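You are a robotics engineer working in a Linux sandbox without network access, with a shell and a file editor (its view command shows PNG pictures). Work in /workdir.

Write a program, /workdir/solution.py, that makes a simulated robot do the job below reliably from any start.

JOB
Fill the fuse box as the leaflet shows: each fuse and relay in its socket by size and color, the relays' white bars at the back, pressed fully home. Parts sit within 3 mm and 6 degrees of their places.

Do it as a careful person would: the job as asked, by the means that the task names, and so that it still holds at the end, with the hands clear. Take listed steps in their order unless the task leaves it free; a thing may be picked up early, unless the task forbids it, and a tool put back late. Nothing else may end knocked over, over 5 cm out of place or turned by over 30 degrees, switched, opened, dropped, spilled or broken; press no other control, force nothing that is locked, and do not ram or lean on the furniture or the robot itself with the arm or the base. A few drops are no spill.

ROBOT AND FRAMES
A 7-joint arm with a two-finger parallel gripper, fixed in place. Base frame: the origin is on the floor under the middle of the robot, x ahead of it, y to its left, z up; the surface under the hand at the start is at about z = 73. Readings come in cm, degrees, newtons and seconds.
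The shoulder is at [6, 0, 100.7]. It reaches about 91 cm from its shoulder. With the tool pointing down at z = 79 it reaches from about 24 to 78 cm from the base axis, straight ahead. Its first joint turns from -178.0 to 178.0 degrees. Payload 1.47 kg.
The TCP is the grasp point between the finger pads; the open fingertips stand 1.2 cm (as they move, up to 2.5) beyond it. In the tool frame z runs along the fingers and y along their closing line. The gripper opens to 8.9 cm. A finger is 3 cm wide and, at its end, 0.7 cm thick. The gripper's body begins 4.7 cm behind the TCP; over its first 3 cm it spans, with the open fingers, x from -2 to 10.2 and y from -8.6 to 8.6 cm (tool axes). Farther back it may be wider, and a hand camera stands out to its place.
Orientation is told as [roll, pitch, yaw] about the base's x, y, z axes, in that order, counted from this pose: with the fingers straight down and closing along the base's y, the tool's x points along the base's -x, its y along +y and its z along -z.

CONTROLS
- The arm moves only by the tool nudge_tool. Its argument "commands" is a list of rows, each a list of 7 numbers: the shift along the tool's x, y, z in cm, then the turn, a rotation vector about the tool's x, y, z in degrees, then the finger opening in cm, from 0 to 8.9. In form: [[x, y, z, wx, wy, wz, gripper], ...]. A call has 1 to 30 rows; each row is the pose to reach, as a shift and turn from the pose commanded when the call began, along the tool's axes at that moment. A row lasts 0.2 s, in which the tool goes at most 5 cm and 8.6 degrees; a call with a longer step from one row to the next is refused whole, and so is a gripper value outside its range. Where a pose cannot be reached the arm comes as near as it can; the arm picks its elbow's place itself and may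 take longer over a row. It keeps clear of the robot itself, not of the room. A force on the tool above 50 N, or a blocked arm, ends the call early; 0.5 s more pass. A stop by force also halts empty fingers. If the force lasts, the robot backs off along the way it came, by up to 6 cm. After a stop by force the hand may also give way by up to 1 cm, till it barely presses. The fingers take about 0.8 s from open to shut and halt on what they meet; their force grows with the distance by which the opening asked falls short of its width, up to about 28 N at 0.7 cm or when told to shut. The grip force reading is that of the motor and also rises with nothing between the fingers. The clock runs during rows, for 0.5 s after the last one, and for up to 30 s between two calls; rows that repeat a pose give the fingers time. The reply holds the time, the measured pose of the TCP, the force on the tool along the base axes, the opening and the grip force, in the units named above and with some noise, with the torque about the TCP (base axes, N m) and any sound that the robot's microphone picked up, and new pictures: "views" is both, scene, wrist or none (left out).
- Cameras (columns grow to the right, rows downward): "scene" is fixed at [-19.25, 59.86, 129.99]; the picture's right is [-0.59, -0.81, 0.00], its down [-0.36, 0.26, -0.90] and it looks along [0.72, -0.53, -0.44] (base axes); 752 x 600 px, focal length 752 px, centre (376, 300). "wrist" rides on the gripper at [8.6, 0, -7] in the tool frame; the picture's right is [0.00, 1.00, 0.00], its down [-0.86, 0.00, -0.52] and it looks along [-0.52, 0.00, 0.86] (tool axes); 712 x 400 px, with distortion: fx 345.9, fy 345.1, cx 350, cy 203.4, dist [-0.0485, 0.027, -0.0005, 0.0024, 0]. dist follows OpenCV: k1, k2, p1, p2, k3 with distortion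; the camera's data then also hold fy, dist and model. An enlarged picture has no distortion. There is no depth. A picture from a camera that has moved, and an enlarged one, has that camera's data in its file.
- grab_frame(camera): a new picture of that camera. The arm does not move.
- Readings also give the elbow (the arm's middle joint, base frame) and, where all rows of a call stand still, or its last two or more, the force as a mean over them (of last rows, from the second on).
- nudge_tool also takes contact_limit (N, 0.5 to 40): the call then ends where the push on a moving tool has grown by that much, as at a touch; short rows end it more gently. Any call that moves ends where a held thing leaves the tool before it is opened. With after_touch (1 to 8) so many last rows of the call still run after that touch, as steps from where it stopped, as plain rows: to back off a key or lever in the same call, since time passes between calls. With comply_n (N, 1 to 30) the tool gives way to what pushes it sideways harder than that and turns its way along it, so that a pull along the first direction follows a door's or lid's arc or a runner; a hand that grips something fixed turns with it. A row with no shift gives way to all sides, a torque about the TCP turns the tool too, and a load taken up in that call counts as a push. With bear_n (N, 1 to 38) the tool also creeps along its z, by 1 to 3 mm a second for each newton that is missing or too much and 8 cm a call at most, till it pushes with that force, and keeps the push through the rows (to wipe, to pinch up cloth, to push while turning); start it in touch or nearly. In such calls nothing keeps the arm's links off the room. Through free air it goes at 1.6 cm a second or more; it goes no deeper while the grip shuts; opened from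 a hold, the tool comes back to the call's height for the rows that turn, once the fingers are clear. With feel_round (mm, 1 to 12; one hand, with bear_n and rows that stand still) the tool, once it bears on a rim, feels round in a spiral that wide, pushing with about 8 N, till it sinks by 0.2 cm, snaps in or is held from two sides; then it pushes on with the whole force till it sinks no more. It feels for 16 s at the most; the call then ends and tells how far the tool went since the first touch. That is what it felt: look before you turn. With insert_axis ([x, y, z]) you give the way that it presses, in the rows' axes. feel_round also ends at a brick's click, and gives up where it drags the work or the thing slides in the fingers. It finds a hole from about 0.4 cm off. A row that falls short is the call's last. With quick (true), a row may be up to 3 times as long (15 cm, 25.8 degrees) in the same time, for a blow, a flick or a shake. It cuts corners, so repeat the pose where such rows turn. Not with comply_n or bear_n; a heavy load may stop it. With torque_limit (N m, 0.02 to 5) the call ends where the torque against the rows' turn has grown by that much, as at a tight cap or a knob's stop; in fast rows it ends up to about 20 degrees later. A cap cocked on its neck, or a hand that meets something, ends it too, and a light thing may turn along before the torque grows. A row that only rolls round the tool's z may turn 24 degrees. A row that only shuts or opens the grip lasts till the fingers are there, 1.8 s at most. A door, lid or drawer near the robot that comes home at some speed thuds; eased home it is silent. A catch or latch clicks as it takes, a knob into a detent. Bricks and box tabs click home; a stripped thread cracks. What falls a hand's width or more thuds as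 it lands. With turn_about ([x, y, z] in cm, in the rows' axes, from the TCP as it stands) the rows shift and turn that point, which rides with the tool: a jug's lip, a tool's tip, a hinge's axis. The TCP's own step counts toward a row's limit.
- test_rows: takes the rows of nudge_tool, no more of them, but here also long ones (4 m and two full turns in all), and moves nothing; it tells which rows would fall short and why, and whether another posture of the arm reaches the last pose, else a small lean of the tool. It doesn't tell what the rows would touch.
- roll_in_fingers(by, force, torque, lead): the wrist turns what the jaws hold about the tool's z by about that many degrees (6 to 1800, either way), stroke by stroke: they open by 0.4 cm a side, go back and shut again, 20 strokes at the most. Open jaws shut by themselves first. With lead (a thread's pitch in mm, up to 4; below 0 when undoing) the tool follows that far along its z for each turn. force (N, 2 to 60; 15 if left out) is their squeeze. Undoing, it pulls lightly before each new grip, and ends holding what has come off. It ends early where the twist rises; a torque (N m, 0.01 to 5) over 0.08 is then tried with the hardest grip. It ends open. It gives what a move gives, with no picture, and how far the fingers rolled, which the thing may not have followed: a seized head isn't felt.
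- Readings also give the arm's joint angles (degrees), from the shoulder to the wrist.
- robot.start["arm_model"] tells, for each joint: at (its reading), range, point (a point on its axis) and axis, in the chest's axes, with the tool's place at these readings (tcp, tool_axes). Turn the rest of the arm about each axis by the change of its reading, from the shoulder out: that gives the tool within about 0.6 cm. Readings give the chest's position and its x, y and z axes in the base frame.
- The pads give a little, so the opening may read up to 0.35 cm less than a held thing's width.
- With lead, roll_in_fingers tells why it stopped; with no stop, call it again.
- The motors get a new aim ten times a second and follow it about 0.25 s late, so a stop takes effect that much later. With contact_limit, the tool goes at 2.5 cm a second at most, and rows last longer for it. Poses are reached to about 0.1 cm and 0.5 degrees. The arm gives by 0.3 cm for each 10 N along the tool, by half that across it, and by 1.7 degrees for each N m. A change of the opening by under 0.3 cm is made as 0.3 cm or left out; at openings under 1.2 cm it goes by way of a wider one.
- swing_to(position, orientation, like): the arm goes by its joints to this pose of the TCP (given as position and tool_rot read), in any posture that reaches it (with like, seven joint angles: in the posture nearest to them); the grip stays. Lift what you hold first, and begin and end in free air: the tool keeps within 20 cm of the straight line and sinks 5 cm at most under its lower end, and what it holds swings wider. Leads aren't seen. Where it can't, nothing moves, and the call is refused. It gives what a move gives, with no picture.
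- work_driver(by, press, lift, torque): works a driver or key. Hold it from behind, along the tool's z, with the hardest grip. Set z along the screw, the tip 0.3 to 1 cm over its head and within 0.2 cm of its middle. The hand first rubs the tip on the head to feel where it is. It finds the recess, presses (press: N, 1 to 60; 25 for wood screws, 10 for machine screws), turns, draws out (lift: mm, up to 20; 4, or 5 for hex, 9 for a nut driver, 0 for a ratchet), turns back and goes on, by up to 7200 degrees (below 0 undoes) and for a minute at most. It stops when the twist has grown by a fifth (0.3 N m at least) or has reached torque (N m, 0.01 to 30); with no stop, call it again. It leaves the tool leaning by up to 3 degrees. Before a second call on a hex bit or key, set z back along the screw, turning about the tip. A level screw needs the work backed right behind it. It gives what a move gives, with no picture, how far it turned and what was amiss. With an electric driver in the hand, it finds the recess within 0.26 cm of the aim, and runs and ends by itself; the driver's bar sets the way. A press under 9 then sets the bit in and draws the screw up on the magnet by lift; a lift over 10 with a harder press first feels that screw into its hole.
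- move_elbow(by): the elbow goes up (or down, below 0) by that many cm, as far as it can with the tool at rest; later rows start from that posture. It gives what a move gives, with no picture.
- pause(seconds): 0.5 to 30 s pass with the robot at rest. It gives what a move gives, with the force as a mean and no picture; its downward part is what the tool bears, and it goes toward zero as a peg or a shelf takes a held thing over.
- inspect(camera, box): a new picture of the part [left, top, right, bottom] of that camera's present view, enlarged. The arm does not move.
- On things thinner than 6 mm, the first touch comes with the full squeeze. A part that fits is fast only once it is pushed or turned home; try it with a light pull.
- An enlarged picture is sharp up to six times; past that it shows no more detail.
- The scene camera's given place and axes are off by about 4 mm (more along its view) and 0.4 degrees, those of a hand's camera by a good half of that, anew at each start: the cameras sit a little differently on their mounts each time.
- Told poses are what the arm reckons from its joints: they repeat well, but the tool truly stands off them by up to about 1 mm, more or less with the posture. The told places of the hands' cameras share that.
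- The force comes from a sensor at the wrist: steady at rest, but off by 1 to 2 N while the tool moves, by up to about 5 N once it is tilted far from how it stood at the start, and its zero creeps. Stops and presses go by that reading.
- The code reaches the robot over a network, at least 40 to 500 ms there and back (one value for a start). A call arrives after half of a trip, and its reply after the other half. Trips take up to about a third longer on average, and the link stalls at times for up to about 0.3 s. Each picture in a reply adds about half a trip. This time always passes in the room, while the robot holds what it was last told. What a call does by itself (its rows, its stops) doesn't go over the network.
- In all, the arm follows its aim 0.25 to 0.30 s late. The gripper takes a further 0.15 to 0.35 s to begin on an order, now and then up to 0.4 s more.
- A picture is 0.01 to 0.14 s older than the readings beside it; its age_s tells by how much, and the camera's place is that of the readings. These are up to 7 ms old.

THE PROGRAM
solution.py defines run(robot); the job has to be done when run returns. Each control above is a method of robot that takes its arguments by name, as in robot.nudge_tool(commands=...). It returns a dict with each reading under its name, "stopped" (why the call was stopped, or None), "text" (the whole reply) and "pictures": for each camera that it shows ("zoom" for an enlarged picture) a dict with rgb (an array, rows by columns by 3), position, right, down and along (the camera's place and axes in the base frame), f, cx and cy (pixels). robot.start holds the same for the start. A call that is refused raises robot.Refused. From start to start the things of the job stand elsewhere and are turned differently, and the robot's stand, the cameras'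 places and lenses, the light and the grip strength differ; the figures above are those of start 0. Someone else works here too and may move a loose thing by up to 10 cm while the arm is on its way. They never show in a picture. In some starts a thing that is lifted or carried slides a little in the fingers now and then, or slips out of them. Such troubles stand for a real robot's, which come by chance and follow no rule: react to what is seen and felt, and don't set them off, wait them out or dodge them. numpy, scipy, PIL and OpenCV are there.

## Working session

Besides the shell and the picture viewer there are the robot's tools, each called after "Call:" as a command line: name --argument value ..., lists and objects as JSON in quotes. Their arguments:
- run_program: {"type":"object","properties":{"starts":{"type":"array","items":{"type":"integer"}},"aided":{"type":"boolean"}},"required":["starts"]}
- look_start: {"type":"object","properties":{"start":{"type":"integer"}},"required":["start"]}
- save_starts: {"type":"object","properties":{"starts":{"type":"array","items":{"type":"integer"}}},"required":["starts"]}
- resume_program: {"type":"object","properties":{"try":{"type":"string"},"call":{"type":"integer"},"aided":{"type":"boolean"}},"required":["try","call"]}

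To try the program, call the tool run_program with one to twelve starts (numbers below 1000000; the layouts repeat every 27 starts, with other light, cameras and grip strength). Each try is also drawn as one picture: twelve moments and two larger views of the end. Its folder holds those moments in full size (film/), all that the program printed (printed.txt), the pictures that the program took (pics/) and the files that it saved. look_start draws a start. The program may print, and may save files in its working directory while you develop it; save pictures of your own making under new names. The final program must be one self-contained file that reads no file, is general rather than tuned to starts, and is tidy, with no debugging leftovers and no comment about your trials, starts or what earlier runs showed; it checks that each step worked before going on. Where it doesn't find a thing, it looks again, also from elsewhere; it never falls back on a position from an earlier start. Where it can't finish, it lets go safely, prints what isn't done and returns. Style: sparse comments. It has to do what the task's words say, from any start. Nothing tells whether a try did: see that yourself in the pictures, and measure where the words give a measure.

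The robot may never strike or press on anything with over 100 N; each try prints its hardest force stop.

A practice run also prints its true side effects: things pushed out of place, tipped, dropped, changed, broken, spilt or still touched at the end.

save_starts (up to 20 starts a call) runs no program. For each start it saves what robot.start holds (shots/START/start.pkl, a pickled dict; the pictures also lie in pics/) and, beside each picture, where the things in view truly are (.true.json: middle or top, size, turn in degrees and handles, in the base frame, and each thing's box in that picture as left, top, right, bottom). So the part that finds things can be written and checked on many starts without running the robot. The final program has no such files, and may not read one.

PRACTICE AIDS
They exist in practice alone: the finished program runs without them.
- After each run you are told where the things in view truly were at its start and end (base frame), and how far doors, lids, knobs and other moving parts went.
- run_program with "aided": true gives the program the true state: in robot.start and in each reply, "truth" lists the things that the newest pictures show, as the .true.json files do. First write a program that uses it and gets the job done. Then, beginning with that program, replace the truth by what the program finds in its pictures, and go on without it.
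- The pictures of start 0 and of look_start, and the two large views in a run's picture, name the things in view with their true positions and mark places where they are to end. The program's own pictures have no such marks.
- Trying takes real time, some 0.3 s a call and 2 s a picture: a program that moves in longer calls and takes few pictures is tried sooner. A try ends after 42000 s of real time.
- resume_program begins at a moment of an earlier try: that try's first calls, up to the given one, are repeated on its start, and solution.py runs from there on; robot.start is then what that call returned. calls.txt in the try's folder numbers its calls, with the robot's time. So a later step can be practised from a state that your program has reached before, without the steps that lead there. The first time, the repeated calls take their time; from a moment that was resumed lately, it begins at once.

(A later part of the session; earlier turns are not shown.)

```bash
cd /workdir && cat src/g_plan.py src/h_hand.py
```

```text
# ---------------------------------------------------------------- choosing a grasp

@dataclass
class Plan:
    """A way to take a part and bring it to a goal."""
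    cost: float
    part: Part
    goal: np.ndarray
    grasp: np.ndarray  # the tool's pose in the part's frame
    width: float
    opening: float
    skew: float


@lru_cache(maxsize=None)
def grasps(kind, axis):
    """The grasps that close along one of a part's axes: their width, poses and weakness."""
    closing, half = np.eye(3)[axis], kind.body[1] - 0.1
    width, middle = kind.size[axis] + kind.pin * closing[2], kind.gripped_at(axis)
    face = grid(*[[0] if c else np.linspace(-0.95, 0.95, 20) for c in closing]) * half
    offsets = grid(np.arange(-2.1, 2.2, 0.3), [0], np.arange(-0.9, 2.0, 0.07))
    base, poses, weakness = np.c_[np.roll(closing, -1), closing, np.roll(closing, 1)], [], []
    for angle, flip in itertools.product(range(0, 360, 5), (0, 180)):
        R = turn(closing, angle) @ base @ turn(Z, flip)
        x, _, z = (face @ R).T
        pad = (np.abs(x - offsets[:, :1]) < 1.5) & (z < offsets[:, 2:])
        share, area = pad.mean(1), pad.mean(1) * 4 * half.prod() / half[axis]
        aside = norm((pad @ face)[:, :2]) / np.maximum(pad.sum(1), 1)
        firm = share > 0.6 if axis == 2 else area > 0.35
        poses.append(pose(R, middle + (offsets[firm] - Z * fingertip(width)) @ R.T))
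        weakness.append((2 / np.sqrt(area + 1e-6) + aside + 0.1 * np.abs(offsets[:, 0]) + 2 * closing[2])[firm])
    return width, np.concatenate(poses), np.concatenate(weakness)


def hand_solids(width, opening):
    return finger_solids(opening) + finger_solids(width)[:2] + PALM


def lean(T):
    """The tool's angle from pointing straight down."""
    return np.degrees(np.arccos(np.clip(-T[..., 2, 2], -1, 1)))


def way_up(T):
    """The steepest direction in which the fingers slide along what is between them."""
    return unit(Z - T[..., :3, 1] * T[..., 2:3, 1])


def crowding(poses, solids, obstacles, steepest):
    """A cost for the hand's nearness to things, infinite where it would touch them."""
    costs, upright = np.full(len(poses), np.inf), lean(poses) < steepest
    if upright.any():
        gaps = clearance(poses[upright], solids, near(poses[0, :3, 3], obstacles, 30), 0.6)
        costs[upright] = np.where(gaps > 0.12, 0.15 / np.maximum(gaps, 0.12), np.inf)
    return costs


def plan_transfer(chain, part, goals, obstacles, skews=(0,)):
    """The best grasp that suits both the part as it lies and one of the goals, or None.
    A skewed grasp meets the part askew by so many degrees and turns it as the fingers shut."""
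    plans, kind = [], part.kind
    for axis, skew in itertools.product(np.flatnonzero(np.abs(part.T[2, :3]) < 0.7), skews):
        width, G, weakness = grasps(kind, axis)
        R = turn(part.T[2, :3], skew)
        across = (corners(kind.solids) - kind.middle) @ R[:, axis]
        centred = kind.middle + R[:, axis] * (across.max() + across.min()) / 2
        G = pose(R, centred - R @ kind.gripped_at(axis)) @ G
        openings = np.ptp(across) + np.array([1.2, 0.6])
        taking = np.array([crowding(part.T @ G, hand_solids(width, o), obstacles, 72) for o in openings])
        taking += [[0], [0.5]] + weakness + lean(part.T @ G) / 60 + bool(skew) * (2 + abs(skew) / 10)
        usable = np.isfinite(taking.min(0))
        G, openings, taking = G[usable], openings[taking.argmin(0)[usable]], taking.min(0)[usable]
        for goal in goals:
            if abs(goal[2, axis]) < 0.1 and (not skew or goal[2, :3] @ part.T[2, :3] > 0.8):
                tools = goal @ G
                costs = taking + crowding(tools, hand_solids(width, width + 0.6), obstacles, 62) + lean(tools) / 25
                order = np.argsort(costs)[:np.isfinite(costs).sum()]
                firsts = np.unique(G[order, :3, :3].reshape(-1, 9), axis=0, return_index=True)[1]
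                plans += [Plan(costs[i], part, goal, G[i], width, openings[i], skew) for i in order[firsts]]
    if not plans:
        return None
    tools = np.array([(part.T @ plan.grasp, plan.goal @ plan.grasp) for plan in plans])
    rough = np.round(tools.reshape(-1, 4, 4) / (0.01, 0.01, 0.01, 0.5)).reshape(-1, 16)
    _, firsts, same = np.unique(rough, axis=0, return_index=True, return_inverse=True)
    strain = chain.postures(tools.reshape(-1, 4, 4)[firsts])[1].min(1)[same].reshape(-1, 2).sum(1)
    for rise in (1, 2, 4):
        raised = shifted(tools[:, 0], rise * way_up(tools[:, 0]))
        for opening in {plan.opening for plan in plans}:
            these = np.flatnonzero([plan.opening == opening for plan in plans])
            strain[these[clearance(raised[these], hand_solids(opening, opening), obstacles) < 0.1]] = np.inf
    for plan, extra in zip(plans, strain):
        plan.cost += extra
    best = min(plans, key=lambda plan: plan.cost)
    return best if np.isfinite(best.cost) else None


# ---------------------------------------------------------------- moving about

class Hand(Arm):
    """The arm among the things of a scene, with what it holds."""

    def __init__(self, robot):
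        super().__init__(robot)
        self.scene = None
        self.held = None  # a Part, told in the tool's frame

    def solids(self):
        return hand_solids(self.gap, self.gap) + (self.held.solids if self.held else [])

    def obstacles(self):
        return self.scene.obstacles() if self.scene else [block((-50, -200, 0), (200, 200, TABLE_GUESS + 12))]

    def room(self, q, most=2.5):
        """The least gap between the arm and the things, in each posture."""
        links = distance(self.chain.links(q), self.obstacles()).min(1) - 4.5
        return np.minimum(links, clearance(self.chain.forward(q)[0], self.solids(), self.obstacles(), most))

    def can_swing(self, a, b):
        q = np.linspace(a, b, 6 + int(np.abs(b - a).max() * 20))
        path, gaps = self.chain.forward(q)[0][:, :3, 3], self.room(q)
        stray = norm(path[:, None] - np.linspace(path[0], path[-1], 20)).min(1).max()
        return (stray < 17 and path[:, 2].min() > path[[0, -1], 2].min() - 4
                and gaps.min() > min(2.0, gaps[0] - 0.2, gaps[-1] - 0.2))

    def choices(self, goals):
        """The best posture for each goal, and its cost from here."""
        q, costs = self.chain.postures(goals)
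        costs = costs + 0.3 * np.abs(q - self.q).max(-1)
        return q[np.arange(len(q)), costs.argmin(1)], costs.min(1)

    def routes(self, goal, q):
        """Chains of postures that lead clear of everything to the goal, the most direct first."""
        ends, postures = np.array([self.T, goal]), np.array([self.q, q])
        if self.can_swing(*postures):
            yield [q]
        for rise, back in ((4, 0), (9, 0), (9, 0.12), (16, 0), (16, 0.2), (24, 0.1), (24, 0.3)):
            away = shifted(ends, Z * rise - back * ends[:, :3, 3] * (1, 1, 0))
            a, b = self.chain.solve(away, postures)[0]
            for route in ([a, q], [b, q], [a, b, q], [*np.linspace(a, b, 5), q]):
                if all(self.can_swing(*leg) for leg in zip([self.q] + route, route)):
                    yield route

    def travel(self, goal, q=None):
        if q is None:
            (q,), (cost,) = self.choices(goal[None])
            if not np.isfinite(cost):
                raise Trouble("a place is out of reach")
        for attempt in range(3):
            route = next(itertools.islice(self.routes(goal, q), attempt, None), None)
            if route is None:
                break
            with suppress(self.robot.Refused):
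                for via in route:
                    self.swing(goal if via is q else self.chain.forward(via[None])[0][0], via)
                    if np.abs(self.q - via).max() > .35: log('   posture differs', np.degrees(via).round(), np.degrees(self.q).round())  #DEV
                    self.check_hold()
                    if self.stopped:
                        raise Trouble(f"the arm was stopped: {self.stopped}")
                return self.rest()
        raise Trouble("no clear way leads there")

    def above(self, T, opening):
        """The pose over T at which the hand and its load are well clear of everything."""
        solids = hand_solids(opening, opening) + (self.held.solids if self.held else [])
        poses = shifted(T, np.arange(3.5, 12)[:, None] * way_up(T))
        return poses[clearance(poses, solids, self.obstacles(), 2.0).argmax()]

    def rise(self):
        if clearance(self.T[None], self.solids(), self.obstacles(), 2.0)[0] < 1.9:
            self.line(self.above(self.T, self.gap), step=1.5)

    def check_hold(self):
        if self.held and self.gap < 0.5:
            self.held = None
            raise Trouble("the part slipped out of the fingers")

    def viewpoints(self, point, directions, reach, rolls=range(0, 360, 45)):
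        """For each direction from the point, the best pose and posture to see it from, and a cost."""
        cameras = []
        for direction, roll in itertools.product(directions, rolls):
            right = unit(np.cross(X, direction))
            R = np.c_[right, np.cross(right, direction), -direction] @ turn(Z, -roll) @ turn(X, -8)
            cameras.append(pose(R, point + reach * direction))
        tools = np.array(cameras) @ inv(self.mount)
        q, costs = self.choices(tools)
        costs[self.room(q) < 2.4] = np.inf
        best = costs.reshape(len(directions), -1).argmin(1) + len(rolls) * np.arange(len(directions))
        return tools[best], q[best], costs[best]

    def look_at(self, point, direction, reach, rolls=range(0, 360, 45)):
        """Brings the camera as nearly as it can to that side of the point."""
        directions = np.r_[[unit(direction)], SIDES]
        tools, q, costs = self.viewpoints(point, directions, reach, rolls)
        best = (costs + 8 * norm(directions - directions[0])).argmin()
        if not np.isfinite(costs[best]):
            raise Trouble("a place can't be looked at")
        self.travel(tools[best], q[best])

    def go_round(self, point, count=3, reach=22):
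        """Brings the camera to several sides of the point, and yields at each."""
        tools, q, costs = self.viewpoints(point, SIDES, reach)
        eyes, blockers = point + reach * SIDES, self.scene.furniture
        costs += 2 * np.mean([hidden(eyes, np.tile(point + offset, (len(eyes), 1)), blockers)
                              for offset in (X, -X, Y, -Y)], 0) / 0.25
        sets = np.array(list(itertools.combinations(range(len(SIDES)), count)))
        spread = norm(SIDES[sets] - np.roll(SIDES[sets], 1, 1)).min(1)
        chosen = [i for i in sets[(np.minimum(costs, 50)[sets].mean(1) - 5 * spread).argmin()] if costs[i] < 50]
        while chosen:
            i = min(chosen, key=lambda i: np.abs(q[i] - self.q).max())
            chosen.remove(i)
            self.travel(tools[i], q[i])
            yield

    def settle(self, goal, point, within):
        """Corrects the tool until a point of its frame is where the goal would put it."""
        for _ in range(5):
            miss = apply(goal, point) - apply(self.T, point)
            log('     settle', miss, angle_between(goal, self.T).round(2))  #DEV
            if norm(miss * (1, 1, 0.5)) < within and angle_between(goal, self.T) < 0.8:
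                return
            if angle_between(goal, self.T) < 0.8:
                self.shift(0.8 * miss, settle=1)
            else:
                self.line(goal, settle=1)


SIDES = np.array([Z] + [turn(Z, yaw) @ turn(Y, tilt) @ Z for tilt in (18, 35) for yaw in range(0, 360, 30)])
```

```bash
cd /workdir && cat src/i_job.py; cat dev/recorder.py dev/build.sh dev/lg.sh dev/ed.py; ls dev runs
```

```text
# ---------------------------------------------------------------- the job

HALF_IN = 0.45  # how far a part stands out of its socket before it is pressed


class Job:
    def __init__(self, robot):
        self.hand, self.scene = Hand(robot), None
        self.setbacks = (Trouble, robot.Refused)
        self.surveys = 0

    # ---- looking

    def locate_box(self):
        hand = self.hand
        hand.grip(0)
        for x, y in itertools.product((58, 44), (0, 25, -25)):
            hand.look_at(np.array([x, y, TABLE_GUESS]), Z - 0.3 * X, 45, (0, 180))
            score, box = find_box(hand.picture(), TABLE_GUESS + BOX_HEIGHT)
            if score > 0.35:
                break
        else:
            raise Trouble("the fuse box was not found")
        hand.scene = self.scene = Scene(box)
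        self.locate_leaflet()
        views = []
        for x, y, roll in ((0, 0, 0), (0.5, 0, 0), (0, 1, 90), (0, 0, 90), (-0.6, 0, 0), (0, 0, -90), (0, -1, -90)):
            hand.look_at(box[:3, 3], np.array([x, y, 1]), 20, [roll])
            views.append(hand.picture())
        for reach in (0.8, 0.3):
            box, hand.lens = calibrate(views, box, hand.lens, reach)
        log('box', box[:3, 3], yaw_of(box), hand.lens)  #DEV
        hand.scene = self.scene = Scene(box, self.scene.leaflet)

    def locate_leaflet(self):
        hand, scene = self.hand, self.scene
        guess, views = scene.box @ pose(position=(22, 0, -BOX_HEIGHT)), []
        for y in (-8, 8, 25, -25):
            hand.look_at(apply(guess, (0, y, 5)), np.array([-0.7, y / 40, 1]), 40, (0, 180))
            views.append(hand.picture())
            if len(views) > 1:
                score, scene.leaflet = find_leaflet(views, guess, (14, 35, 35))
                log('leaflet', score, scene.leaflet[:3, 3], yaw_of(scene.leaflet))  #DEV
                if score > 1.0:
                    return
        raise Trouble("the leaflet was not found")

    def survey(self):
        """Looks over the whole table, from other places each time, and finds every loose part."""
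        hand, scene, views = self.hand, self.scene, []
        hand.grip(0)
        if self.surveys:
            self.locate_leaflet()
        aside = 4 * turn(Z, 137 * self.surveys) @ X * (self.surveys > 0)
        self.surveys += 1
        for x, tilt, way in ((14, -0.35, 1), (-3, -0.1, -1), (-22, 0, 1)):
            for y in (-40, -15, 15, 40)[::way]:
                with suppress(Trouble):
                    hand.look_at(apply(scene.box, (x, y, -BOX_HEIGHT)) + aside, Z + tilt * X, 32, (0, 180))
                    views.append(hand.picture())
        if len(views) < 4:
            raise Trouble("the table could not be looked over")
        scene.leaflet = find_leaflet(views, scene.leaflet, (1.5, 1.5, 3))[1]
        scene.find_table(views)
        scene.find_trays(views)
        scene.parts, tried = [], []
        while len(scene.parts) + len(scene.filled) < len(SOCKETS) and len(tried) < 45:
            spots = [spot for spot in scene.spots(views) if all(norm(spot - other) > 1 for other in tried)]
            spots = spots[:len(SOCKETS) - len(scene.parts) - len(scene.filled)]
            if not spots:
                break
            tried += spots
            while spots:
                spots.sort(key=lambda spot: norm(spot - hand.position))
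                group = [spot for spot in spots if norm(spot - spots[0]) < 13]
                spots = [spot for spot in spots if norm(spot - group[0]) >= 13]
                self.examine(group)

    def examine(self, spots):
        """Takes close-ups of the spots from several sides and notes the parts that they show."""
        hand, scene, views, found = self.hand, self.scene, [[] for _ in spots], []
        for _ in hand.go_round(np.mean(spots, 0), reach=22 if len(spots) == 1 else 27):
            camera = hand.camera_at(hand.T)
            for spot, own in zip(spots, views):
                if camera.shows(spot, 30) and not hidden(camera.eye, spot[None], grown(camera.fingers, 0.6))[0]:
                    own.append(hand.close_up(spot, 4.0))
        for spot, own in zip(spots, views):
            part = scene.identify(own, spot) if len(own) >= min(len(spots), 2) else None
            if part and (len(spots) == 1 or part.share > 0.65 and top_seen(own, part)):
                scene.parts.append(part)
                found.append(part)
            elif len(spots) > 1:
                found += self.examine([spot])
        return found

    def held_pose(self):
        """Measures how the part sits in the fingers."""
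        hand = self.hand
        part, T = hand.held, hand.T @ hand.held.T
        views = [hand.close_up(apply(T, Z * 0.7), 3.2)]
        fit = fit_part(views, part.kind, T, [], FINE, (0.1, 2))
        log('   held', (inv(T) @ fit.T)[:3, 3], Rotation.from_matrix((inv(T) @ fit.T)[:3, :3]).as_rotvec(degrees=True), round(fit.share, 2), round(fit.length, 1))  #DEV
        keep('held', views, fit, T)  #DEV
        if fit.share > 0.4:
            part.T = inv(hand.T) @ fit.T

    def box_error(self):
        """How far the box seems to stand from its known place, in the arm's present posture."""
        hand, scene = self.hand, self.scene
        view = hand.picture()
        parts = [solid for part in scene.filled.values() for solid in part.solids[:1]]
        parts += placed(hand.T, hand.held.solids)
        places, pixels = sight_sockets(view, scene.box, [s for s in SOCKETS if s not in scene.filled], 0.3, parts)
        points = apply(scene.box, places)

        def misfit(shift):
            return np.r_[((view.project(points + shift) - pixels) * view.depth(points)[:, None] / view.f).ravel(), 0.15 * shift]

        shift = least_squares(misfit, np.zeros(3), loss="soft_l1", f_scale=0.02).x
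        log('   box error', shift, len(places), np.abs(misfit(shift)).mean().round(3))  #DEV
        return shift

    # ---- handling

    def plan(self, part, goals, but=None, skews=(0,)):
        return plan_transfer(self.hand.chain, part, goals, self.scene.obstacles(but or part), skews)

    def entries(self, socket):
        seat = self.scene.seat(socket)
        return [seat @ flat_pose(0, 0, HALF_IN, yaw) for yaw in ((0,) if socket.kind.keyed else (0, 180))]

    def pick(self, plan):
        hand, scene, part = self.hand, self.scene, plan.part
        goal = part.T @ plan.grasp
        log(' pick', self.hand.robot.n, part.colour, part.kind.name, part.middle, 'cost %.1f width %.1f open %.1f lean %.0f -> %.0f' % (plan.cost, plan.width, plan.opening, lean(goal), lean(plan.goal @ plan.grasp)))  #DEV
        hover = hand.above(goal, plan.opening)
        hand.travel(hover)
        hand.grip(plan.opening)
        views = [hand.close_up(part.middle, 3.5)]
        fit = fit_part(views, part.kind, part.T, scene.blockers(part.middle, part), (0.2, *FINE), (0.1, 2))
        log('   hover', fit.middle - part.middle, angle_between(fit.T, part.T).round(1), round(fit.share, 2), round(fit.length, 1))  #DEV
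        keep('hover', views, fit, part.T)  #DEV
        if fit.share < 0.4 or norm(fit.middle - part.middle) > 0.3:
            raise Trouble("the part is no longer where it was")
        goal = shifted(goal, (fit.middle - part.middle) * (1, 1, 0))
        hand.line(goal, step=0.5, settle=1, contact_limit=6)
        if norm(hand.position - goal[:3, 3]) > 0.35:
            raise Trouble("the hand met something on its way down")
        hand.settle(goal, Z * 2.4, 0.08)
        hand.grip(0)
        scene.parts.remove(part)
        log('   gap', hand.gap, hand.force)  #DEV
        if not plan.width - 0.35 < hand.gap < (plan.opening - 0.3 if plan.skew else plan.width + 0.2):
            hand.grip(plan.opening)
            raise Trouble("the fingers did not close on the part")
        hand.held = replace(part, T=inv(hand.T) @ shifted(part.T, fit.middle - part.middle))
        hand.held.T = squared(hand.held)
        hand.line(hover, step=1.0)
        hand.check_hold()

    def let_go(self):
        hand = self.hand
        hand.grip(hand.gap + 0.6)
        part, hand.held = replace(hand.held, T=hand.T @ hand.held.T), None
        return part

    def put_down(self, goal):
        hand, scene = self.hand, self.scene
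        hand.travel(hand.above(goal @ inv(hand.held.T), hand.gap))
        self.held_pose()
        hand.line(shifted(goal, Z) @ inv(hand.held.T), step=1.0, contact_limit=8)
        hand.line(shifted(goal, -0.05 * Z) @ inv(hand.held.T), step=0.25, contact_limit=4)
        hand.check_hold()
        part = self.let_go()
        scene.parts.append(part)
        hand.rise()
        hand.grip(0)
        return part

    def lay_ready(self, part, socket):
        """Moves a part to a free place, turned so that it can be taken to its socket."""
        scene, fallback = self.scene, None
        for goals in scene.free_poses(part):
            plan = self.plan(part, goals)
            fallback = fallback or plan
            if plan and self.plan(replace(part, T=plan.goal), self.entries(socket), part):
                break
        else:
            plan = fallback
        if not plan or plan.cost > 9:
            plan = self.plan(part, scene.carried_poses(part), skews=range(-45, 46, 15)) or plan
        if not plan:
            raise Trouble("the fingers find no room round the part")
        self.pick(plan)
        part = self.put_down(plan.goal)
        scene.parts.remove(part)
        if not self.examine([part.middle]):
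            raise Trouble("the part is not where it was put")

    def insert(self, socket, entry):
        """Puts the held part's blades into the socket and lets go."""
        hand, scene, tips = self.hand, self.scene, -Z * socket.kind.pin

        def tool_at(height):
            return shifted(entry, Z * (height + socket.kind.pin - HALF_IN)) @ inv(hand.held.T)

        def depth():
            return scene.box[2, 3] - apply(hand.T @ hand.held.T, tips)[2]

        def tell(what):  #DEV
            E = inv(scene.seat(socket)) @ hand.T @ hand.held.T  #DEV
            log('   ' + what, hand.robot.n, apply(E, tips), Rotation.from_matrix(entry[:3, :3].T @ (hand.T @ hand.held.T)[:3, :3]).as_rotvec(degrees=True), hand.force, hand.stopped, hand.heard)  #DEV

        hand.travel(hand.above(tool_at(0), hand.gap))
        self.held_pose()
        entry = shifted(entry, self.box_error())
        for _ in range(3):
            hand.line(tool_at(0.3), step=0.5, settle=1, contact_limit=8)
            hand.check_hold()
            self.held_pose()
            hand.settle(tool_at(0.2), apply(hand.held.T, tips), 0.03)
            tell('over')  #DEV
            hand.shift(-Z * (0.2 + socket.kind.pin - HALF_IN), step=0.12, contact_limit=5)
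            tell('down')  #DEV
            if depth() < 0.35:
                hand.rows(np.zeros((3, 6)), bear_n=10, feel_round=3, insert_axis=(-hand.T[2, :3]).tolist())
                tell('felt')  #DEV
            hand.check_hold()
            if depth() > 0.35:
                scene.filled[socket] = replace(self.let_go(), T=entry)
                return hand.rise()
        raise Trouble("the blades did not find the socket")

    def press(self, socket):
        """Presses a part home with the shut fingertips."""
        hand, scene, part = self.hand, self.scene, self.scene.filled[socket]
        hand.grip(0)
        top = Z * (socket.kind.size[2] + fingertip(0))
        tools = np.array([scene.seat(socket) @ pose(turn(Z, yaw) @ turn(Y, 180), top) for yaw in (0, 90, 180, 270)])
        q, costs = hand.choices(tools)
        tool = tools[(costs + crowding(tools, hand.solids(), scene.obstacles(part), 90) + (0, 1, 0, 1)).argmin()]
        hand.travel(shifted(tool, 3 * Z))
        hand.line(shifted(tool, Z), settle=1)
        hand.settle(shifted(tool, Z), Z * 2.4, 0.08)
        for force in (30, 38, 38):
            hand.line(shifted(tool, -0.3 * Z), step=0.25, contact_limit=5)
            log('   touch', hand.position - tool[:3, 3], hand.force)  #DEV
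            hand.rows(np.zeros((10, 6)), bear_n=force, comply_n=3)
            proud = hand.position[2] - tool[2, 3]
            log('   press', hand.robot.n, hand.position - tool[:3, 3], hand.force, hand.heard, hand.stopped)  #DEV
            hand.shift(2 * Z, step=1.0)
            if proud < 0.2:
                break
        part.T[2, 3] = scene.box[2, 3]
        hand.rise()
        if abs(proud) > 0.2:
            del scene.filled[socket]
            raise Trouble("the part did not go home")

    # ---- the steps

    def fill(self, socket):
        for _ in range(4):
            parts = [p for p in self.scene.parts if (p.kind, p.colour) == (socket.kind, socket.colour)]
            if not parts:
                raise Trouble("no such part was found")
            plans = [plan for part in parts if (plan := self.plan(part, self.entries(socket)))]
            if plans:
                plan = min(plans, key=lambda plan: plan.cost)
                self.pick(plan)
                self.insert(socket, plan.goal)
                return self.press(socket)
            self.lay_ready(parts[-1], socket)
        raise Trouble("the part could not be turned the right way")

    def free_hand(self):
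        hand = self.hand
        hand.rise()
        if hand.held:
            self.let_go()

    def work(self):
        self.locate_box()
        fresh = False
        for socket in SOCKETS:
            log('SOCKET', socket.kind.name, socket.number, socket.colour, 'call', self.hand.robot.n, 'time', clock())  #DEV
            for _ in range(2):
                try:
                    if not fresh:
                        self.survey()
                    fresh = True
                    self.fill(socket)
                    break
                except self.setbacks as trouble:
                    print(f"{socket.colour} {socket.kind.name}: {trouble}")
                    log('TROUBLE', self.hand.robot.n, trouble)  #DEV
                    fresh = False
                    self.free_hand()


def run(robot):
    robot = Rec(robot)  #DEV
    job = Job(robot)
    job.work()


# ---- dev: recorder
import pickle as _pk, time as _time
_LOG = []
def log(*a):
    if not _LOG: _LOG.append(open('log.txt', 'w')); np.set_printoptions(precision=2, suppress=True, linewidth=200)
    print(*a, file=_LOG[0], flush=True)
class Rec:
    def __init__(s, robot):
        s.robot, s.start, s.Refused, s.n, s.tag = robot, robot.start, robot.Refused, 0, ''
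        s.f = open('calls.pkl', 'wb'); s.put('start', {}, robot.start)
    def put(s, name, k, r):
        r = dict(r); r['pictures'] = {c: {a: b for a, b in p.items() if a != 'rgb'} for c, p in r.get('pictures', {}).items()}
        s.last = r
        _pk.dump((s.n, name, k, r, s.tag), s.f); s.f.flush()
    def __getattr__(s, name):
        def call(**k):
            s.n += 1
            try:
                r = getattr(s.robot, name)(**k)
            except s.Refused as e:
                s.put(name, k, {'refused': str(e)}); log('   REFUSED', s.n, name, str(e)[:100]); raise
            for p in r.get('pictures', {}).values(): p['n'] = s.n
            s.put(name, k, r); return r
        return call
_T0 = _time.time(); _KEEP = []
def clock(): return round(_time.time() - _T0), round(_time.process_time())
def keep(what, views, part, extra=None):
    if not _KEEP: _KEEP.append(open('keep.pkl', 'wb'))
    _pk.dump((what, [(v.told.get('n'), v.T, v.fingers) for v in views], part.kind.name, part.T, part.share, part.length, part.colour, extra), _KEEP[0]); _KEEP[0].flush()
#!/bin/bash
# build.sh: concatenates src into dev/core.py (offline) and solution.py (with recorder)
cd /workdir; cat src/*.py dev/recorder.py "$@" > solution.py
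(cat src/*.py; echo; echo 'VERBOSE=[0]
def log(*a):
    if VERBOSE[0]: print(*a)
def keep(*a): pass') > dev/core.py
#!/bin/bash
sed -E 's/stopped in row [0-9]+: the force on the tool changed.*as f[^ ]*( [^ ]+)*/TOUCH/; s/stopped in row [0-9]+: it sank and bears again.*measured one/SANK/; s/stopped in row [0-9]+: the force on the tool passed its limit at ([0-9]+) N.*/LIMIT \1/; s/ +/ /g; s/ it found no way there; nothing moved//' /workdir/runs/$1/log.txt | cut -c1-${2:-150}
def sub(f,*pairs):
    f='/workdir/src/'+f;s=open(f).read()
    for a,b in zip(pairs[::2],pairs[1::2]):
        assert a in s,(f,a); s=s.replace(a,b)
    open(f,'w').write(s)
def cut(f,a,b,new):
    f='/workdir/src/'+f;s=open(f).read();i=s.index(a);j=s.index(b,i) if b else len(s);open(f,'w').write(s[:i]+new+s[j:])
dev:
base0.py
build.sh
c0.npy
cal0.py
collect.py
core.py
e1.py
e2.py
e3.py
e4.py
ed.py
head.py
kin0.py
lg.sh
load.py
mont.py
ov.py
recorder.py
sess.py
show.py
stats1.py
t1.py
t10.py
t11.py
t12.py
t13.py
t14.py
t15.py
t2.py
t3.py
t4.py
t5.py
t6.py
t7.py
t8.py
t9.py

runs:
002_start1
004_start0
005_start0
006_start0
007_start0
008_start0
009_start0
010_start1
010_start18
011_start0
011_start11
011_start14
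011_start16
011_start19
011_start2
011_start26
011_start3
011_start4
011_start5
011_start6
011_start7
012_start0
012_start2
013_start0
013_start2
```

View /workdir/start0/pics/000_scene.png

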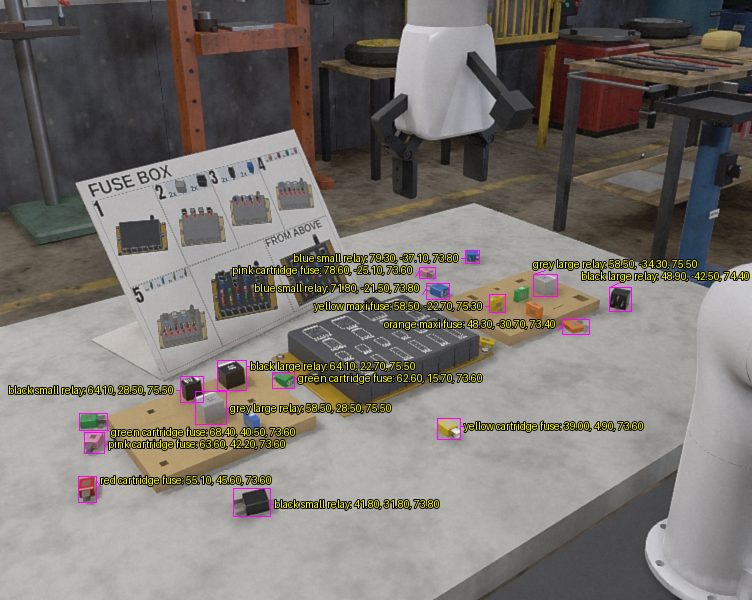

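```bash
cd /workdir && cat dev/t14.py dev/t13.py dev/load.py dev/sess.py; cat dev/t15.py; ls runs/013_start0
```

```text
from sess import *
for d in sys.argv[1:]:
  C=calls('/workdir/runs/'+d,False);ch=Chain(C[0][3]);q=np.array(C[0][3]['joint angles']);t=0
  for n,name,k,r,tag in C[1:]:
    if name=='swing_to':
        like=np.array(k['like']);P=ch.forward(np.radians(np.linspace(q,like,30)))[0][:,:3,3]
        bad='refused' in r or np.abs(like-r['joint angles']).max()>14
        if bad: print(n,'REF' if 'refused' in r else 'diff',q.round(),like.round(),np.array(r.get('joint angles',[])).round(),'stray %.0f sink %.1f'%(norm(P-np.linspace(P[0],P[-1],30)).max(),P[[0,-1],2].min()-P[:,2].min()),P[-1].round())
    if 'joint angles' in r: q=np.array(r['joint angles'])
print(np.degrees(ch.range).round().tolist()); print(norm(np.diff(ch.points,axis=0)),norm(ch.tool[:3,3]-ch.points[5]))
from sess import *
cv2.setNumThreads(1)
KS={k.name:k for k in (LARGE,SMALL,CARTRIDGE,MAXI)}
def full_scene(d):
    fn=d+'/parts.pkl'
    if not os.path.exists(fn):
        s=session(d);sc,V=scene_of(s,True);G={}
        for v in s.views:
            if isinstance(v.tag,tuple): G.setdefault((v.tag[1]['name'],tuple(v.tag[1]['centre'])),[]).append(v)
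        for (name,c),W in G.items():
            p=sc.identify(W[:3],np.array(c)+[.3,.3,.2])
            if not p or f'{p.colour} {p.kind.name}'!=name or norm(apply(p.T,[0,0,(p.kind.size[2]-p.kind.pin)/2])-c)>.25: print(d[-8:],'BAD',name,c,len(W),p and (p.colour,p.kind.name,p.share,p.middle))
            if p: sc.parts.append(p)
        pickle.dump([(p.kind.name,p.T,p.colour) for p in sc.parts],open(fn,'wb'))
    box,lens=pickle.load(open(d+'/cal.pkl','rb'));sc=Scene(box);sc.leaflet,sc.white,sc.top,sc.trays=pickle.load(open(d+'/scene.pkl','rb'))
    sc.parts=[Part(KS[k],T,1,1,c) for k,T,c in pickle.load(open(fn,'rb'))]
    return sc,Chain(pickle.load(open(d+'/calls.pkl','rb'))[3])
if __name__=='__main__':
  for d in RUNS[int(sys.argv[1])::2]:
    sc,chain=full_scene(d);J=Job.__new__(Job);J.scene=sc;J.hand=S();J.hand.chain=chain;o='';t0=time.time()
    for so in SOCKETS:
        ps=[p for p in sc.parts if (p.kind,p.colour)==(so.kind,so.colour)]
        if not ps: o+='- '
        else:
            pl=[x for p in ps if (x:=J.plan(p,J.entries(so)))]
            if pl: x=min(pl,key=lambda x:x.cost);p=x.part;o+=f'{lean(p.T@x.grasp):.0f}>{lean(x.goal@x.grasp):.0f}({x.cost:.1f}) '
            else:
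                p=ps[-1];r=f'NONE{p.middle} '
                for i,g in enumerate(sc.free_poses(p)):
                    x=J.plan(p,g)
                    if x:
                        y=J.plan(replace(p,T=x.goal),J.entries(so),p);r=f'R{i}w{x.width:.1f}({x.cost:.1f},{y.cost if y else -1:.1f}) '
                        if y: break
                if r[0]=='N' or x and x.cost>9:
                    t1=time.time();x=J.plan(p,sc.carried_poses(p),skews=range(-45,46,15));r+=f'SK{x and (x.skew,x.width,round(x.cost,1),round(lean(p.T@x.grasp)))} {time.time()-t1:.0f}s '
                    print(d[-8:],p.kind.name,r,flush=True)
                o+=r
            sc.parts.remove(p)
        sc.filled[so]=Part(so.kind,sc.seat(so))
        if so.number==len([s for s in SOCKETS if s.kind is so.kind]): o+='| '
    if len(sys.argv)>2: print(d[-8:],o,round(time.time()-t0),flush=True)
import sys,pickle,glob,time,os;sys.path.insert(0,'/workdir/dev')
import cv2,numpy as np
from mont import mont
np.set_printoptions(precision=2,suppress=True,linewidth=200)
def calls(d,rgb=True):
    out=[];f=open(d+'/calls.pkl','rb')
    while True:
        try: out.append(pickle.load(f))
        except Exception: break
    P=sorted((p for p in glob.glob(d+'/pics/*.png') if '/000_' not in p),key=lambda p:(int(os.path.basename(p).split('_')[0]),p));i=0
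    for n,name,k,r,tag in out[1:]:
        for c in sorted(r['pictures']):
            if i<len(P):
                r['pictures'][c]['file']=P[i]
                if rgb: r['pictures'][c]['rgb']=np.ascontiguousarray(cv2.imread(P[i])[...,::-1])
            i+=1
    return out
def save(ims,cols,w=None,name='a'): cv2.imwrite(f'/workdir/v/{name}.jpg',mont([np.ascontiguousarray(np.clip(i,0,255).astype('u1')[...,::-1]) for i in ims],cols,w),[1,92])
from load import *
from core import *
import core
class S: pass
def toolT(r): return pose(Rotation.from_euler("xyz", r["tool_rot"], degrees=True).as_matrix()@np.diag([-1,1,-1]), r["position"])
def session(d,fresh=False):
    C=calls(d);s=S();s.C=C;s.views=[];s.d=d
    f0=C[1][3]['pictures']['wrist']['f']
    last=C[0][3]
    for n,name,k,r,t in C[1:]:
        if 'tool_rot' in r: last=r
        for c,p in r['pictures'].items():
            if 'rgb' not in p: continue
            T=toolT(last)
            if k.get('camera')=='scene': v=View(p)
            else: v=View(p,np.zeros(6),placed(T,finger_solids(last['finger_gap'])))
            v.tag=t;v.cam=c;v.n=n;v.tool=T;v.gap=last['finger_gap'];v.truth=r.get('truth');v.scene=k.get('camera')=='scene';s.views.append(v)
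    fn=d+'/cal.pkl'
    if os.path.exists(fn) and not fresh: s.box,s.lens=pickle.load(open(fn,'rb'))
    else:
        sc,box=find_box([v for v in s.views if v.tag=='first'][-1],77.2)
        V=[v for v in s.views if v.tag=='cal' and v.cam=='wrist']
        box,lens=calibrate(V,box,np.zeros(6),.8);box,lens=calibrate(V,box,lens,.3)
        s.box,s.lens=box,lens;pickle.dump((box,lens),open(fn,'wb'))
    for v in s.views:
        if not v.scene: v.correct(s.lens)
    s.truth={}
    for n,name,k,r,t in C:
        for x in r.get('truth') or []: s.truth[(x['name'],tuple(np.round(x['centre'][:2])))]=x
    s.truth=list(s.truth.values())
    return s
RUNS=sorted(glob.glob('/workdir/runs/01[01]_start*'),key=lambda d:int(d.split('start')[-1]))
def draw(v,part,blockers=[],size=300,rad=3.0,txt=None):
    im=v.rgb.copy()
    p,st=contour(v,carried(part.T,part.kind.outline),placed(part.T,part.kind.cores)+blockers+v.fingers)
    c=v.project(part.middle);k=size/(2*rad*v.f[0]/v.depth(part.middle))
    M=np.array([[k,0,size/2-k*c[0]],[0,k,size/2-k*c[1]]]);im=cv2.warpAffine(im,M,(size,size),flags=cv2.INTER_CUBIC)
    for a,b in zip(v.project(p-st*.25),v.project(p+st*.25)):
        cv2.line(im,tuple(((M@[*a,1])*16).astype(int).tolist()),tuple(((M@[*b,1])*16).astype(int).tolist()),(0,255,255),1,cv2.LINE_AA,4)
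    cv2.putText(im,txt or f'{part.kind.name[:5]} {part.share:.2f} {part.length:.0f} {part.colour or ""}',(3,14),0,.5,(255,255,255),1,cv2.LINE_AA)
    return im
def ortho(v,T,half,scale,gridstep=1):
    P=sheet(T,half,scale);im=v.sample(P)*v.shows(P,0)[...,None];im=np.ascontiguousarray(im[::-1,::-1]).astype('u1')
    o=im.copy()
    for i in range(-int(half[0]),int(half[0])+1):
        if i%gridstep==0:
            r=int(round((half[0]-i)*scale));cv2.line(o,(0,r),(im.shape[1],r),(255,0,0) if i%5==0 else (0,255,255),1);cv2.putText(im,str(i),(2,r),0,.4,(255,0,0),1)
    for i in range(-int(half[1]),int(half[1])+1):
        if i%gridstep==0:
            r=int(round((half[1]-i)*scale));cv2.line(o,(r,0),(r,im.shape[0]),(255,0,0) if i%5==0 else (0,255,255),1);cv2.putText(im,str(i),(r,12),0,.4,(255,0,0),1)
    return cv2.addWeighted(im,.75,o,.25,0)
def scene_of(s,fresh=False):
    V=[v for v in s.views if v.tag=='survey'];fn=s.d+'/scene.pkl';sc=Scene(s.box)
    if os.path.exists(fn) and not fresh: sc.leaflet,sc.white,sc.top,sc.trays=pickle.load(open(fn,'rb'));return sc,V
    t0=time.time();L=[v for v in s.views if v.tag=='leaf' and v.cam=='wrist']
    q,sc.leaflet=find_leaflet(L,s.box@pose(position=(22,0,-BOX_HEIGHT)),(14,35,35));t1=time.time()
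    sc.find_table(V);sc.find_trays(V)
    print(s.d[-8:],round(q,2),sc.leaflet[:3,3]-s.box[:3,3],round(yaw_of(sc.leaflet),1),sc.white,[(T[:2,3].round(1).tolist(),round(yaw_of(T))) for T in sc.trays],round(t1-t0,1),round(time.time()-t1,1))
    pickle.dump((sc.leaflet,sc.white,sc.top,sc.trays),open(fn,'wb'));return sc,V
def wire(im,v,solids,col=(255,0,255)):
    for T,h in solids:
        P=apply(T,CORNERS*h)
        for i in range(8):
            for j in range(i):
                if bin(i^j).count('1')==1:
                    L=np.linspace(P[i],P[j],12);L=L[v.shows(L,-30)]
                    if len(L)>1: cv2.polylines(im,[(v.project(L)*16).astype('i4')],False,col,1,cv2.LINE_AA,4)
    return im
from t13 import *
R={}
def grab(*a): cur.append(a)
import core
for d in RUNS:
    sc,_=full_scene(d);s=session(d)
    for p in sc.parts:
        W=[v for v in s.views if isinstance(v.tag,tuple) and norm(p.middle-v.tag[1]['centre'])<1.2][:3]
        if len(W)<2: continue
        half, shades = p.kind.body[1], []
        for view, axis, side in itertools.product(W, np.eye(3), (-1, 1)):
            local = grid(*[[side] if a else np.linspace(-0.75, 0.75, 5) for a in axis])
            points = apply(p.T, p.kind.middle + half * local[(np.abs(local) == 0.75).any(1)])
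            points = points[view.shows(points) & ~hidden(view.eye, points, sc.blockers(p.middle,p) + view.fingers)]
            if len(points) > 5 and unit(view.eye - p.middle) @ p.T[:3, :3] @ axis * side > 0.25:
                shades.append(np.r_[np.median(view.sample(points[None])[0], 0) / sc.white,p.T[2,:3]@axis*side])
        sh=np.array(shades);up=sh[sh[:,3]>.5,:3].mean(0);sh=sh[:,:3]
        R.setdefault(W[0].tag[1]['name'].split()[0],[]).append([(hue(up)+15)%360-15,np.ptp(up),np.ptp(sh,axis=1).max(),sh.mean(1).min(),sh.min(),np.median(sh.mean(1))])
for k,v in R.items(): print(k,len(v),np.min(v,0),np.max(v,0))
calls.pkl
calls.txt
film
film.png
keep.pkl
log.txt
pics
printed.txt
solution.py
```

```bash
cd /workdir && dev/lg.sh 013_start0 130 | grep -v settle | grep -v "  seen" | head -120
```

```text
leaflet 1.294590611410268 [77.88 8.69 73. ] 11.991287066602908
box [59.5 -0.02 77.23] 0.5201221106558094 [ 0.03 -0.1 0.27 -0.01 0.1 -0.47]
SOCKET large relay 1 black call 32 time (44, 4)
 seen [41.71 31.57 73.8 ] 3 black small relay [41.59 31.26 73.74] [ 0. -1. -0.] 0.92 45
 seen [52.77 25.42 75.6 ] 3 blue maxi fuse [52.92 25.63 75.86] [0.01 0. 1. ] 0.96 31
 seen [58.49 28.47 75.6 ] 3 grey large relay [58.46 28.44 76.07] [-0. -0. 1.] 0.84 48
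 seen [64.29 22.78 75.6 ] 3 black large relay [64.1 22.7 76.09] [ 0.01 -0. 1. ] 0.94 48
 seen [62.35 15.76 73.8 ] 3 green cartridge fuse [62.12 15.58 73.66] [ 0. 1. -0.] 0.93 33
 seen [72.75 26.85 73.8 ] 3 grey large relay [74.56 26.74 75.1 ] [0.06 0.18 0.98] 0.4 39
 seen [68.38 40.81 73.8 ] 3 green cartridge fuse [68.55 41.02 73.65] [-0. 1. -0.01] 0.9 34
 seen [63.37 42.02 73.8 ] 3 pink cartridge fuse [63.93 41.86 73.64] [-0.01 1. -0.01] 0.83 33
 seen [55.08 45.44 73.8 ] 3 red cartridge fuse [55.52 45.42 73.66] [-0. 1. -0.01] 0.92 33
 seen [39.2 4.8 73.8] 3 yellow cartridge fuse [39.49 4.92 73.65] [-0.01 1. -0. ] 0.9 33
 seen [ 52.64 -15.33 73.8 ] 2 yellow maxi fuse [ 52.73 -14.75 73.8 ] [-0.11 -0.98 -0.18] 0.93 31
 seen [ 52.73 -25.58 75.6 ] 3 orange maxi fuse [ 52.92 -25.66 75.89] [ 0. -0.01 1. ] 0.9 31
 seen [ 58.46 -23.53 75.6 ] 3 yellow maxi fuse [ 58.48 -22.72 75.88] [0. 0.01 1. ] 0.95 31
 seen [ 58.51 -28.53 75.6 ] 3 green maxi fuse [ 58.46 -28.49 75.88] [-0. 0. 1.] 0.89 31
 seen [ 58.56 -34.53 75.6 ] 3 grey large relay [ 58.5 -34.29 76.12] [0.01 0. 1. ] 0.89 48
 seen [ 48.27 -30.37 73.8 ] 3 orange maxi fuse [ 48.41 -30.21 73.47] [-0.01 1. -0.01] 0.85 44
 seen [ 49.13 -42.61 73.8 ] 3 black large relay [ 49.15 -43. 74.36] [-1. -0. -0.] 0.94 52
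 seen [ 79.59 -37.34 73.8 ] 3 blue small relay [ 79.79 -37.43 73.8 ] [ 0. -1. 0.] 0.88 45
 seen [ 79.59 -37.34 73.8 ] 3 blue small relay [ 79.73 -37.43 73.79] [ 0.01 -1. -0.01] 0.92 49
 seen [ 78.73 -25.09 73.8 ] 3 pink cartridge fuse [ 79.08 -25.07 73.65] [ 0. 1. -0.01] 0.86 33
 seen [ 71.44 -21.66 73.8 ] 3 blue small relay [ 71.28 -21.55 73.77] [ 0. -1. -0.] 0.91 47
 seen [64.49 28.28 75.6 ] 3 black small relay [64.08 28.49 76.09] [ 0.01 -0. 1. ] 0.96 31
 pick 230 black large relay [64.1 22.7 76.09] cost 1.4 width 2.8 open 4.0 lean 0 -> 0
 hover [-0. -0.05 0.02] 0.3 0.99 15.9
 gap 2.79 [-0.1 -0.4 0.6]
 held [ 0.04 -0.05 0.03] [ 0.75 -0.07 0.25] 0.97 13.6
 box error [ 0.04 -0.07 -0.03] 11 0.006
 held [0.01 0.02 0. ] [ 0.17 0.12 -0.01] 0.94 13.6
 over 248 [ 0.1 -0.05 0.17] [ 0.42 0.3 -0.17] [0.1 0.1 0.1] None 
 down 249 [ 0.14 -0.08 -0.32] [ 0.42 0.2 -0.17] [ 0.7 -0.4 0. ] TOUCH 
 felt 250 [ 0.11 -0.06 -0.61] [ 1.5 -2.41 -0.34] [0.1 0.3 0.7] SANK 
 touch [0.08 0. 0.48] [-0.3 -0.2 1.1]
 press 261 [ 0.1 0.03 -0.02] [-0.6 -0.2 27.7] snap None
SOCKET large relay 2 grey call 263 time (367, 51)
 pick 263 grey large relay [ 58.5 -34.29 76.12] cost 1.4 width 2.8 open 4.0 lean 1 -> 0
 hover [-0.04 -0.06 0.01] 0.2 0.92 15.9
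 gap 2.79 [ 0.3 -0.6 0.1]
 held [ 0.01 -0.08 -0.02] [ 0.96 -0.16 0.15] 0.89 13.8
 box error [ 0.05 -0.1 -0.03] 9 0.006
 held [-0.04 0.02 0.04] [ 0.48 0.13 -0.39] 0.93 13.5
 over 282 [ 0.1 -0.12 0.18] [-0.36 -0.07 -0.06] [ 0.4 -0.5 0.2] None 
 down 283 [ 0.1 -0.1 -0.22] [-0.36 -0.07 -0.06] [ 0.3 -0.8 0.6] TOUCH 
 felt 284 [ 0.09 -0.08 -0.52] [ 0.54 -3.07 -0.64] [ 0.3 -0.4 0.8] SANK 
 touch [-0.01 0.03 0.57] [ 0.1 -0.5 0.9]
 press 292 [ 0.07 -0.04 0.01] [-0.7 -0.9 2.3] snap LIMIT 50
SOCKET large relay 3 grey call 293 time (416, 54)
 pick 293 grey large relay [58.46 28.44 76.07] cost 1.4 width 2.8 open 4.0 lean 0 -> 0
 hover [ 0.06 -0. 0.05] 0.8 0.9 15.9
 gap 2.79 [ 0.4 -1. 0.6]
 held [0.02 0. 0.02] [-0.57 -0.7 0.67] 0.88 13.6
 box error [-0.01 -0.07 0.03] 6 0.005
 held [ 0.03 -0.02 0.01] [-0.5 0.06 0.29] 0.89 13.6
 over 313 [ 0.08 -0.07 0.24] [-0.47 0.02 0.54] [ 0.3 -0.6 -0.5] None 
 down 314 [ 0.05 -0.09 -0.28] [-0.47 0.02 0.54] [ 0.6 -0.9 0.7] TOUCH 
 felt 315 [ 0.04 -0.08 -0.61] [-0. -2.88 0.53] [ 0.7 -0.8 0.8] SANK 
 touch [0.06 0.03 0.47] [ 0.4 -0.7 0.2]
 press 323 [ 0.13 0.07 -0.01] [-0.4 -0.7 1.9] snap LIMIT 50
SOCKET large relay 4 black call 325 time (466, 56)
 pick 325 black large relay [ 49.15 -43. 74.36] cost 1.6 width 2.8 open 4.0 lean 0 -> 0
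 hover [-0.04 -0.02 0.02] 0.3 0.99 17.4
 gap 2.79 [ 0.1 -1. 0.8]
 held [-0.02 -0.05 -0.05] [ 0. -0.07 0.96] 0.98 13.6
 seen [ 39.66 -20.17 74.41] 3 black large relay [ 39.59 -20.16 74.4 ] [-1. 0. -0.] 0.92 54
 pick 349 black large relay [ 39.59 -20.16 74.4 ] cost 4.9 width 2.8 open 4.0 lean 45 -> 45
 hover [ 0.04 0.03 -0. ] 0.5 0.98 15.6
 gap 2.79 [-0.2 -0.3 0. ]
 held [ 0.04 -0.05 -0.03] [ 0.47 -0.93 1.18] 0.95 12.8
 box error [-0.05 -0.06 -0.05] 3 0.007
 held [0.03 0.02 0.05] [ 0.2 -0.48 0.15] 0.93 12.8
 over 373 [-0.05 -0.1 0.14] [ 0.18 -0.08 0.02] [ 0. -0.1 -0.5] None 
 down 374 [ 0.05 -0.04 -0.32] [ 0.18 -0.48 0.12] [ 2.4 0.2 -0.8] TOUCH 
 felt 375 [ 0.04 -0.04 -0.57] [-1.17 -3.68 -0.02] [0.6 0.1 0.6] SANK 
 touch [ 0.12 -0.01 0.52] [0.2 0. 1. ]
 press 384 [ 0.14 -0.09 -0.04] [-2.6 -0.1 29. ] snap None
SOCKET small relay 1 blue call 386 time (584, 75)
 pick 386 blue small relay [ 71.28 -21.55 73.77] cost 5.4 width 2.3 open 3.5 lean 50 -> 40
 hover [ 0.01 -0.01 0.02] 0.6 0.92 14.9
 gap 2.28 [-0.1 -0.3 -0.1]
 REFUSED 395 swing_to
 REFUSED 397 swing_to
 REFUSED 399 swing_to
TROUBLE 399 no clear way leads there
leaflet 1.3032927812386723 [77.82 8.76 73. ] 12.591108479504177
 seen [41.71 31.57 73.8 ] 2 black small relay [41.59 31.28 73.69] [ 0. -1. -0.] 0.92 30
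 seen [52.77 25.42 75.6 ] 3 blue maxi fuse [52.92 25.63 75.86] [-0.01 -0. 1. ] 0.96 31
 seen [55.08 45.44 73.8 ] 3 red cartridge fuse [55.48 45.42 73.59] [ 0.01 -1. -0. ] 0.9 33
 seen [63.62 42.02 73.8 ] 3 pink cartridge fuse [63.94 41.93 73.61] [-0. 1. -0.] 0.83 33
 seen [64.49 28.28 75.6 ] 3 black small relay [64.11 28.48 76.08] [ 0.01 -0. 1. ] 0.96 31
 seen [62.11 15.51 73.8 ] 3 green cartridge fuse [62.13 15.57 73.63] [-0.01 1. 0. ] 0.88 34
 seen [39.2 4.8 73.8] 3 yellow cartridge fuse [39.51 4.91 73.63] [-0.01 1. -0. ] 0.9 33
 seen [ 52.64 -15.33 73.8 ] 3 yellow maxi fuse [ 52.69 -14.74 73.76] [ 0.11 0.98 -0.18] 0.91 48
 seen [ 52.73 -25.83 75.6 ] 3 orange maxi fuse [ 52.9 -25.65 75.91] [0. 0. 1.] 0.91 31
 seen [ 58.46 -23.03 75.6 ] 3 yellow maxi fuse [ 58.47 -22.71 75.9 ] [-0. -0. 1.] 0.92 31
 seen [ 58.51 -28.53 75.6 ] 3 green maxi fuse [ 58.37 -28.5 75.9 ] [-0.01 0.12 0.99] 0.77 36
 seen [ 48.52 -30.37 73.8 ] 3 orange maxi fuse [ 48.44 -30.21 73.45] [-0.01 1. -0. ] 0.86 46
 seen [ 78.73 -25.09 73.8 ] 2 pink cartridge fuse [ 79.08 -25.08 73.66] [-0. 1. -0.] 0.87 24
 seen [ 79.84 -37.33 73.8 ] 3 blue small relay [ 79.79 -37.42 73.78] [ 0.01 -1. -0. ] 0.9 44
 seen [ 79.84 -37.33 73.8 ] 3 blue small relay [ 79.74 -37.45 73.78] [ 0.01 -1. -0.01] 0.92 49
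 seen [ 82.56 -34.06 73.8 ] 3 blue small relay [ 82.76 -34.24 73.76] [-0. 1. -0.] 0.92 44
 seen [ 82.56 -34.06 73.8 ] 3 blue small relay [ 82.73 -34.27 73.75] [-0.01 1. -0.01] 0.9 46
 seen [68.38 40.81 73.8 ] 3 green cartridge fuse [68.56 41.01 73.66] [-0. 1. -0.01] 0.93 34
 pick 568 blue small relay [ 82.73 -34.27 73.75] cost 8.1 width 2.3 open 3.5 lean 60 -> 60
 hover [-0.02 -0.04 -0.04] 1.5 0.84 14.8
 gap 2.28 [ 0. -0.2 0.1]
 held [-0.01 -0. -0.11] [-0.42 0.45 0.16] 0.59 12.1
 seen [ 35.24 -27.75 73.86] 3 blue small relay [ 35.75 -27.54 73.75] [ 0.01 1. -0.01] 0.91 47
 pick 602 blue small relay [ 35.75 -27.54 73.75] cost 7.6 width 2.3 open 3.5 lean 65 -> 25
 hover [-0.03 0.02 -0.03] 0.9 0.89 14.6
 gap 2.28 [0.2 0.1 0.8]
 REFUSED 611 swing_to
 REFUSED 612 swing_to
 REFUSED 614 swing_to
TROUBLE 614 no clear way leads there
SOCKET small relay 2 black call 615 time (884, 125)
leaflet 1.3039578929505338 [77.73 8.74 73. ] 13.105297526249105
 seen [41.46 31.57 73.8 ] 2 black small relay [41.59 31.26 73.72] [ 0. -1. -0.] 0.93 30
 seen [52.77 25.42 75.6 ] 3 blue maxi fuse [52.92 25.62 75.87] [0.01 0. 1. ] 0.96 31
```

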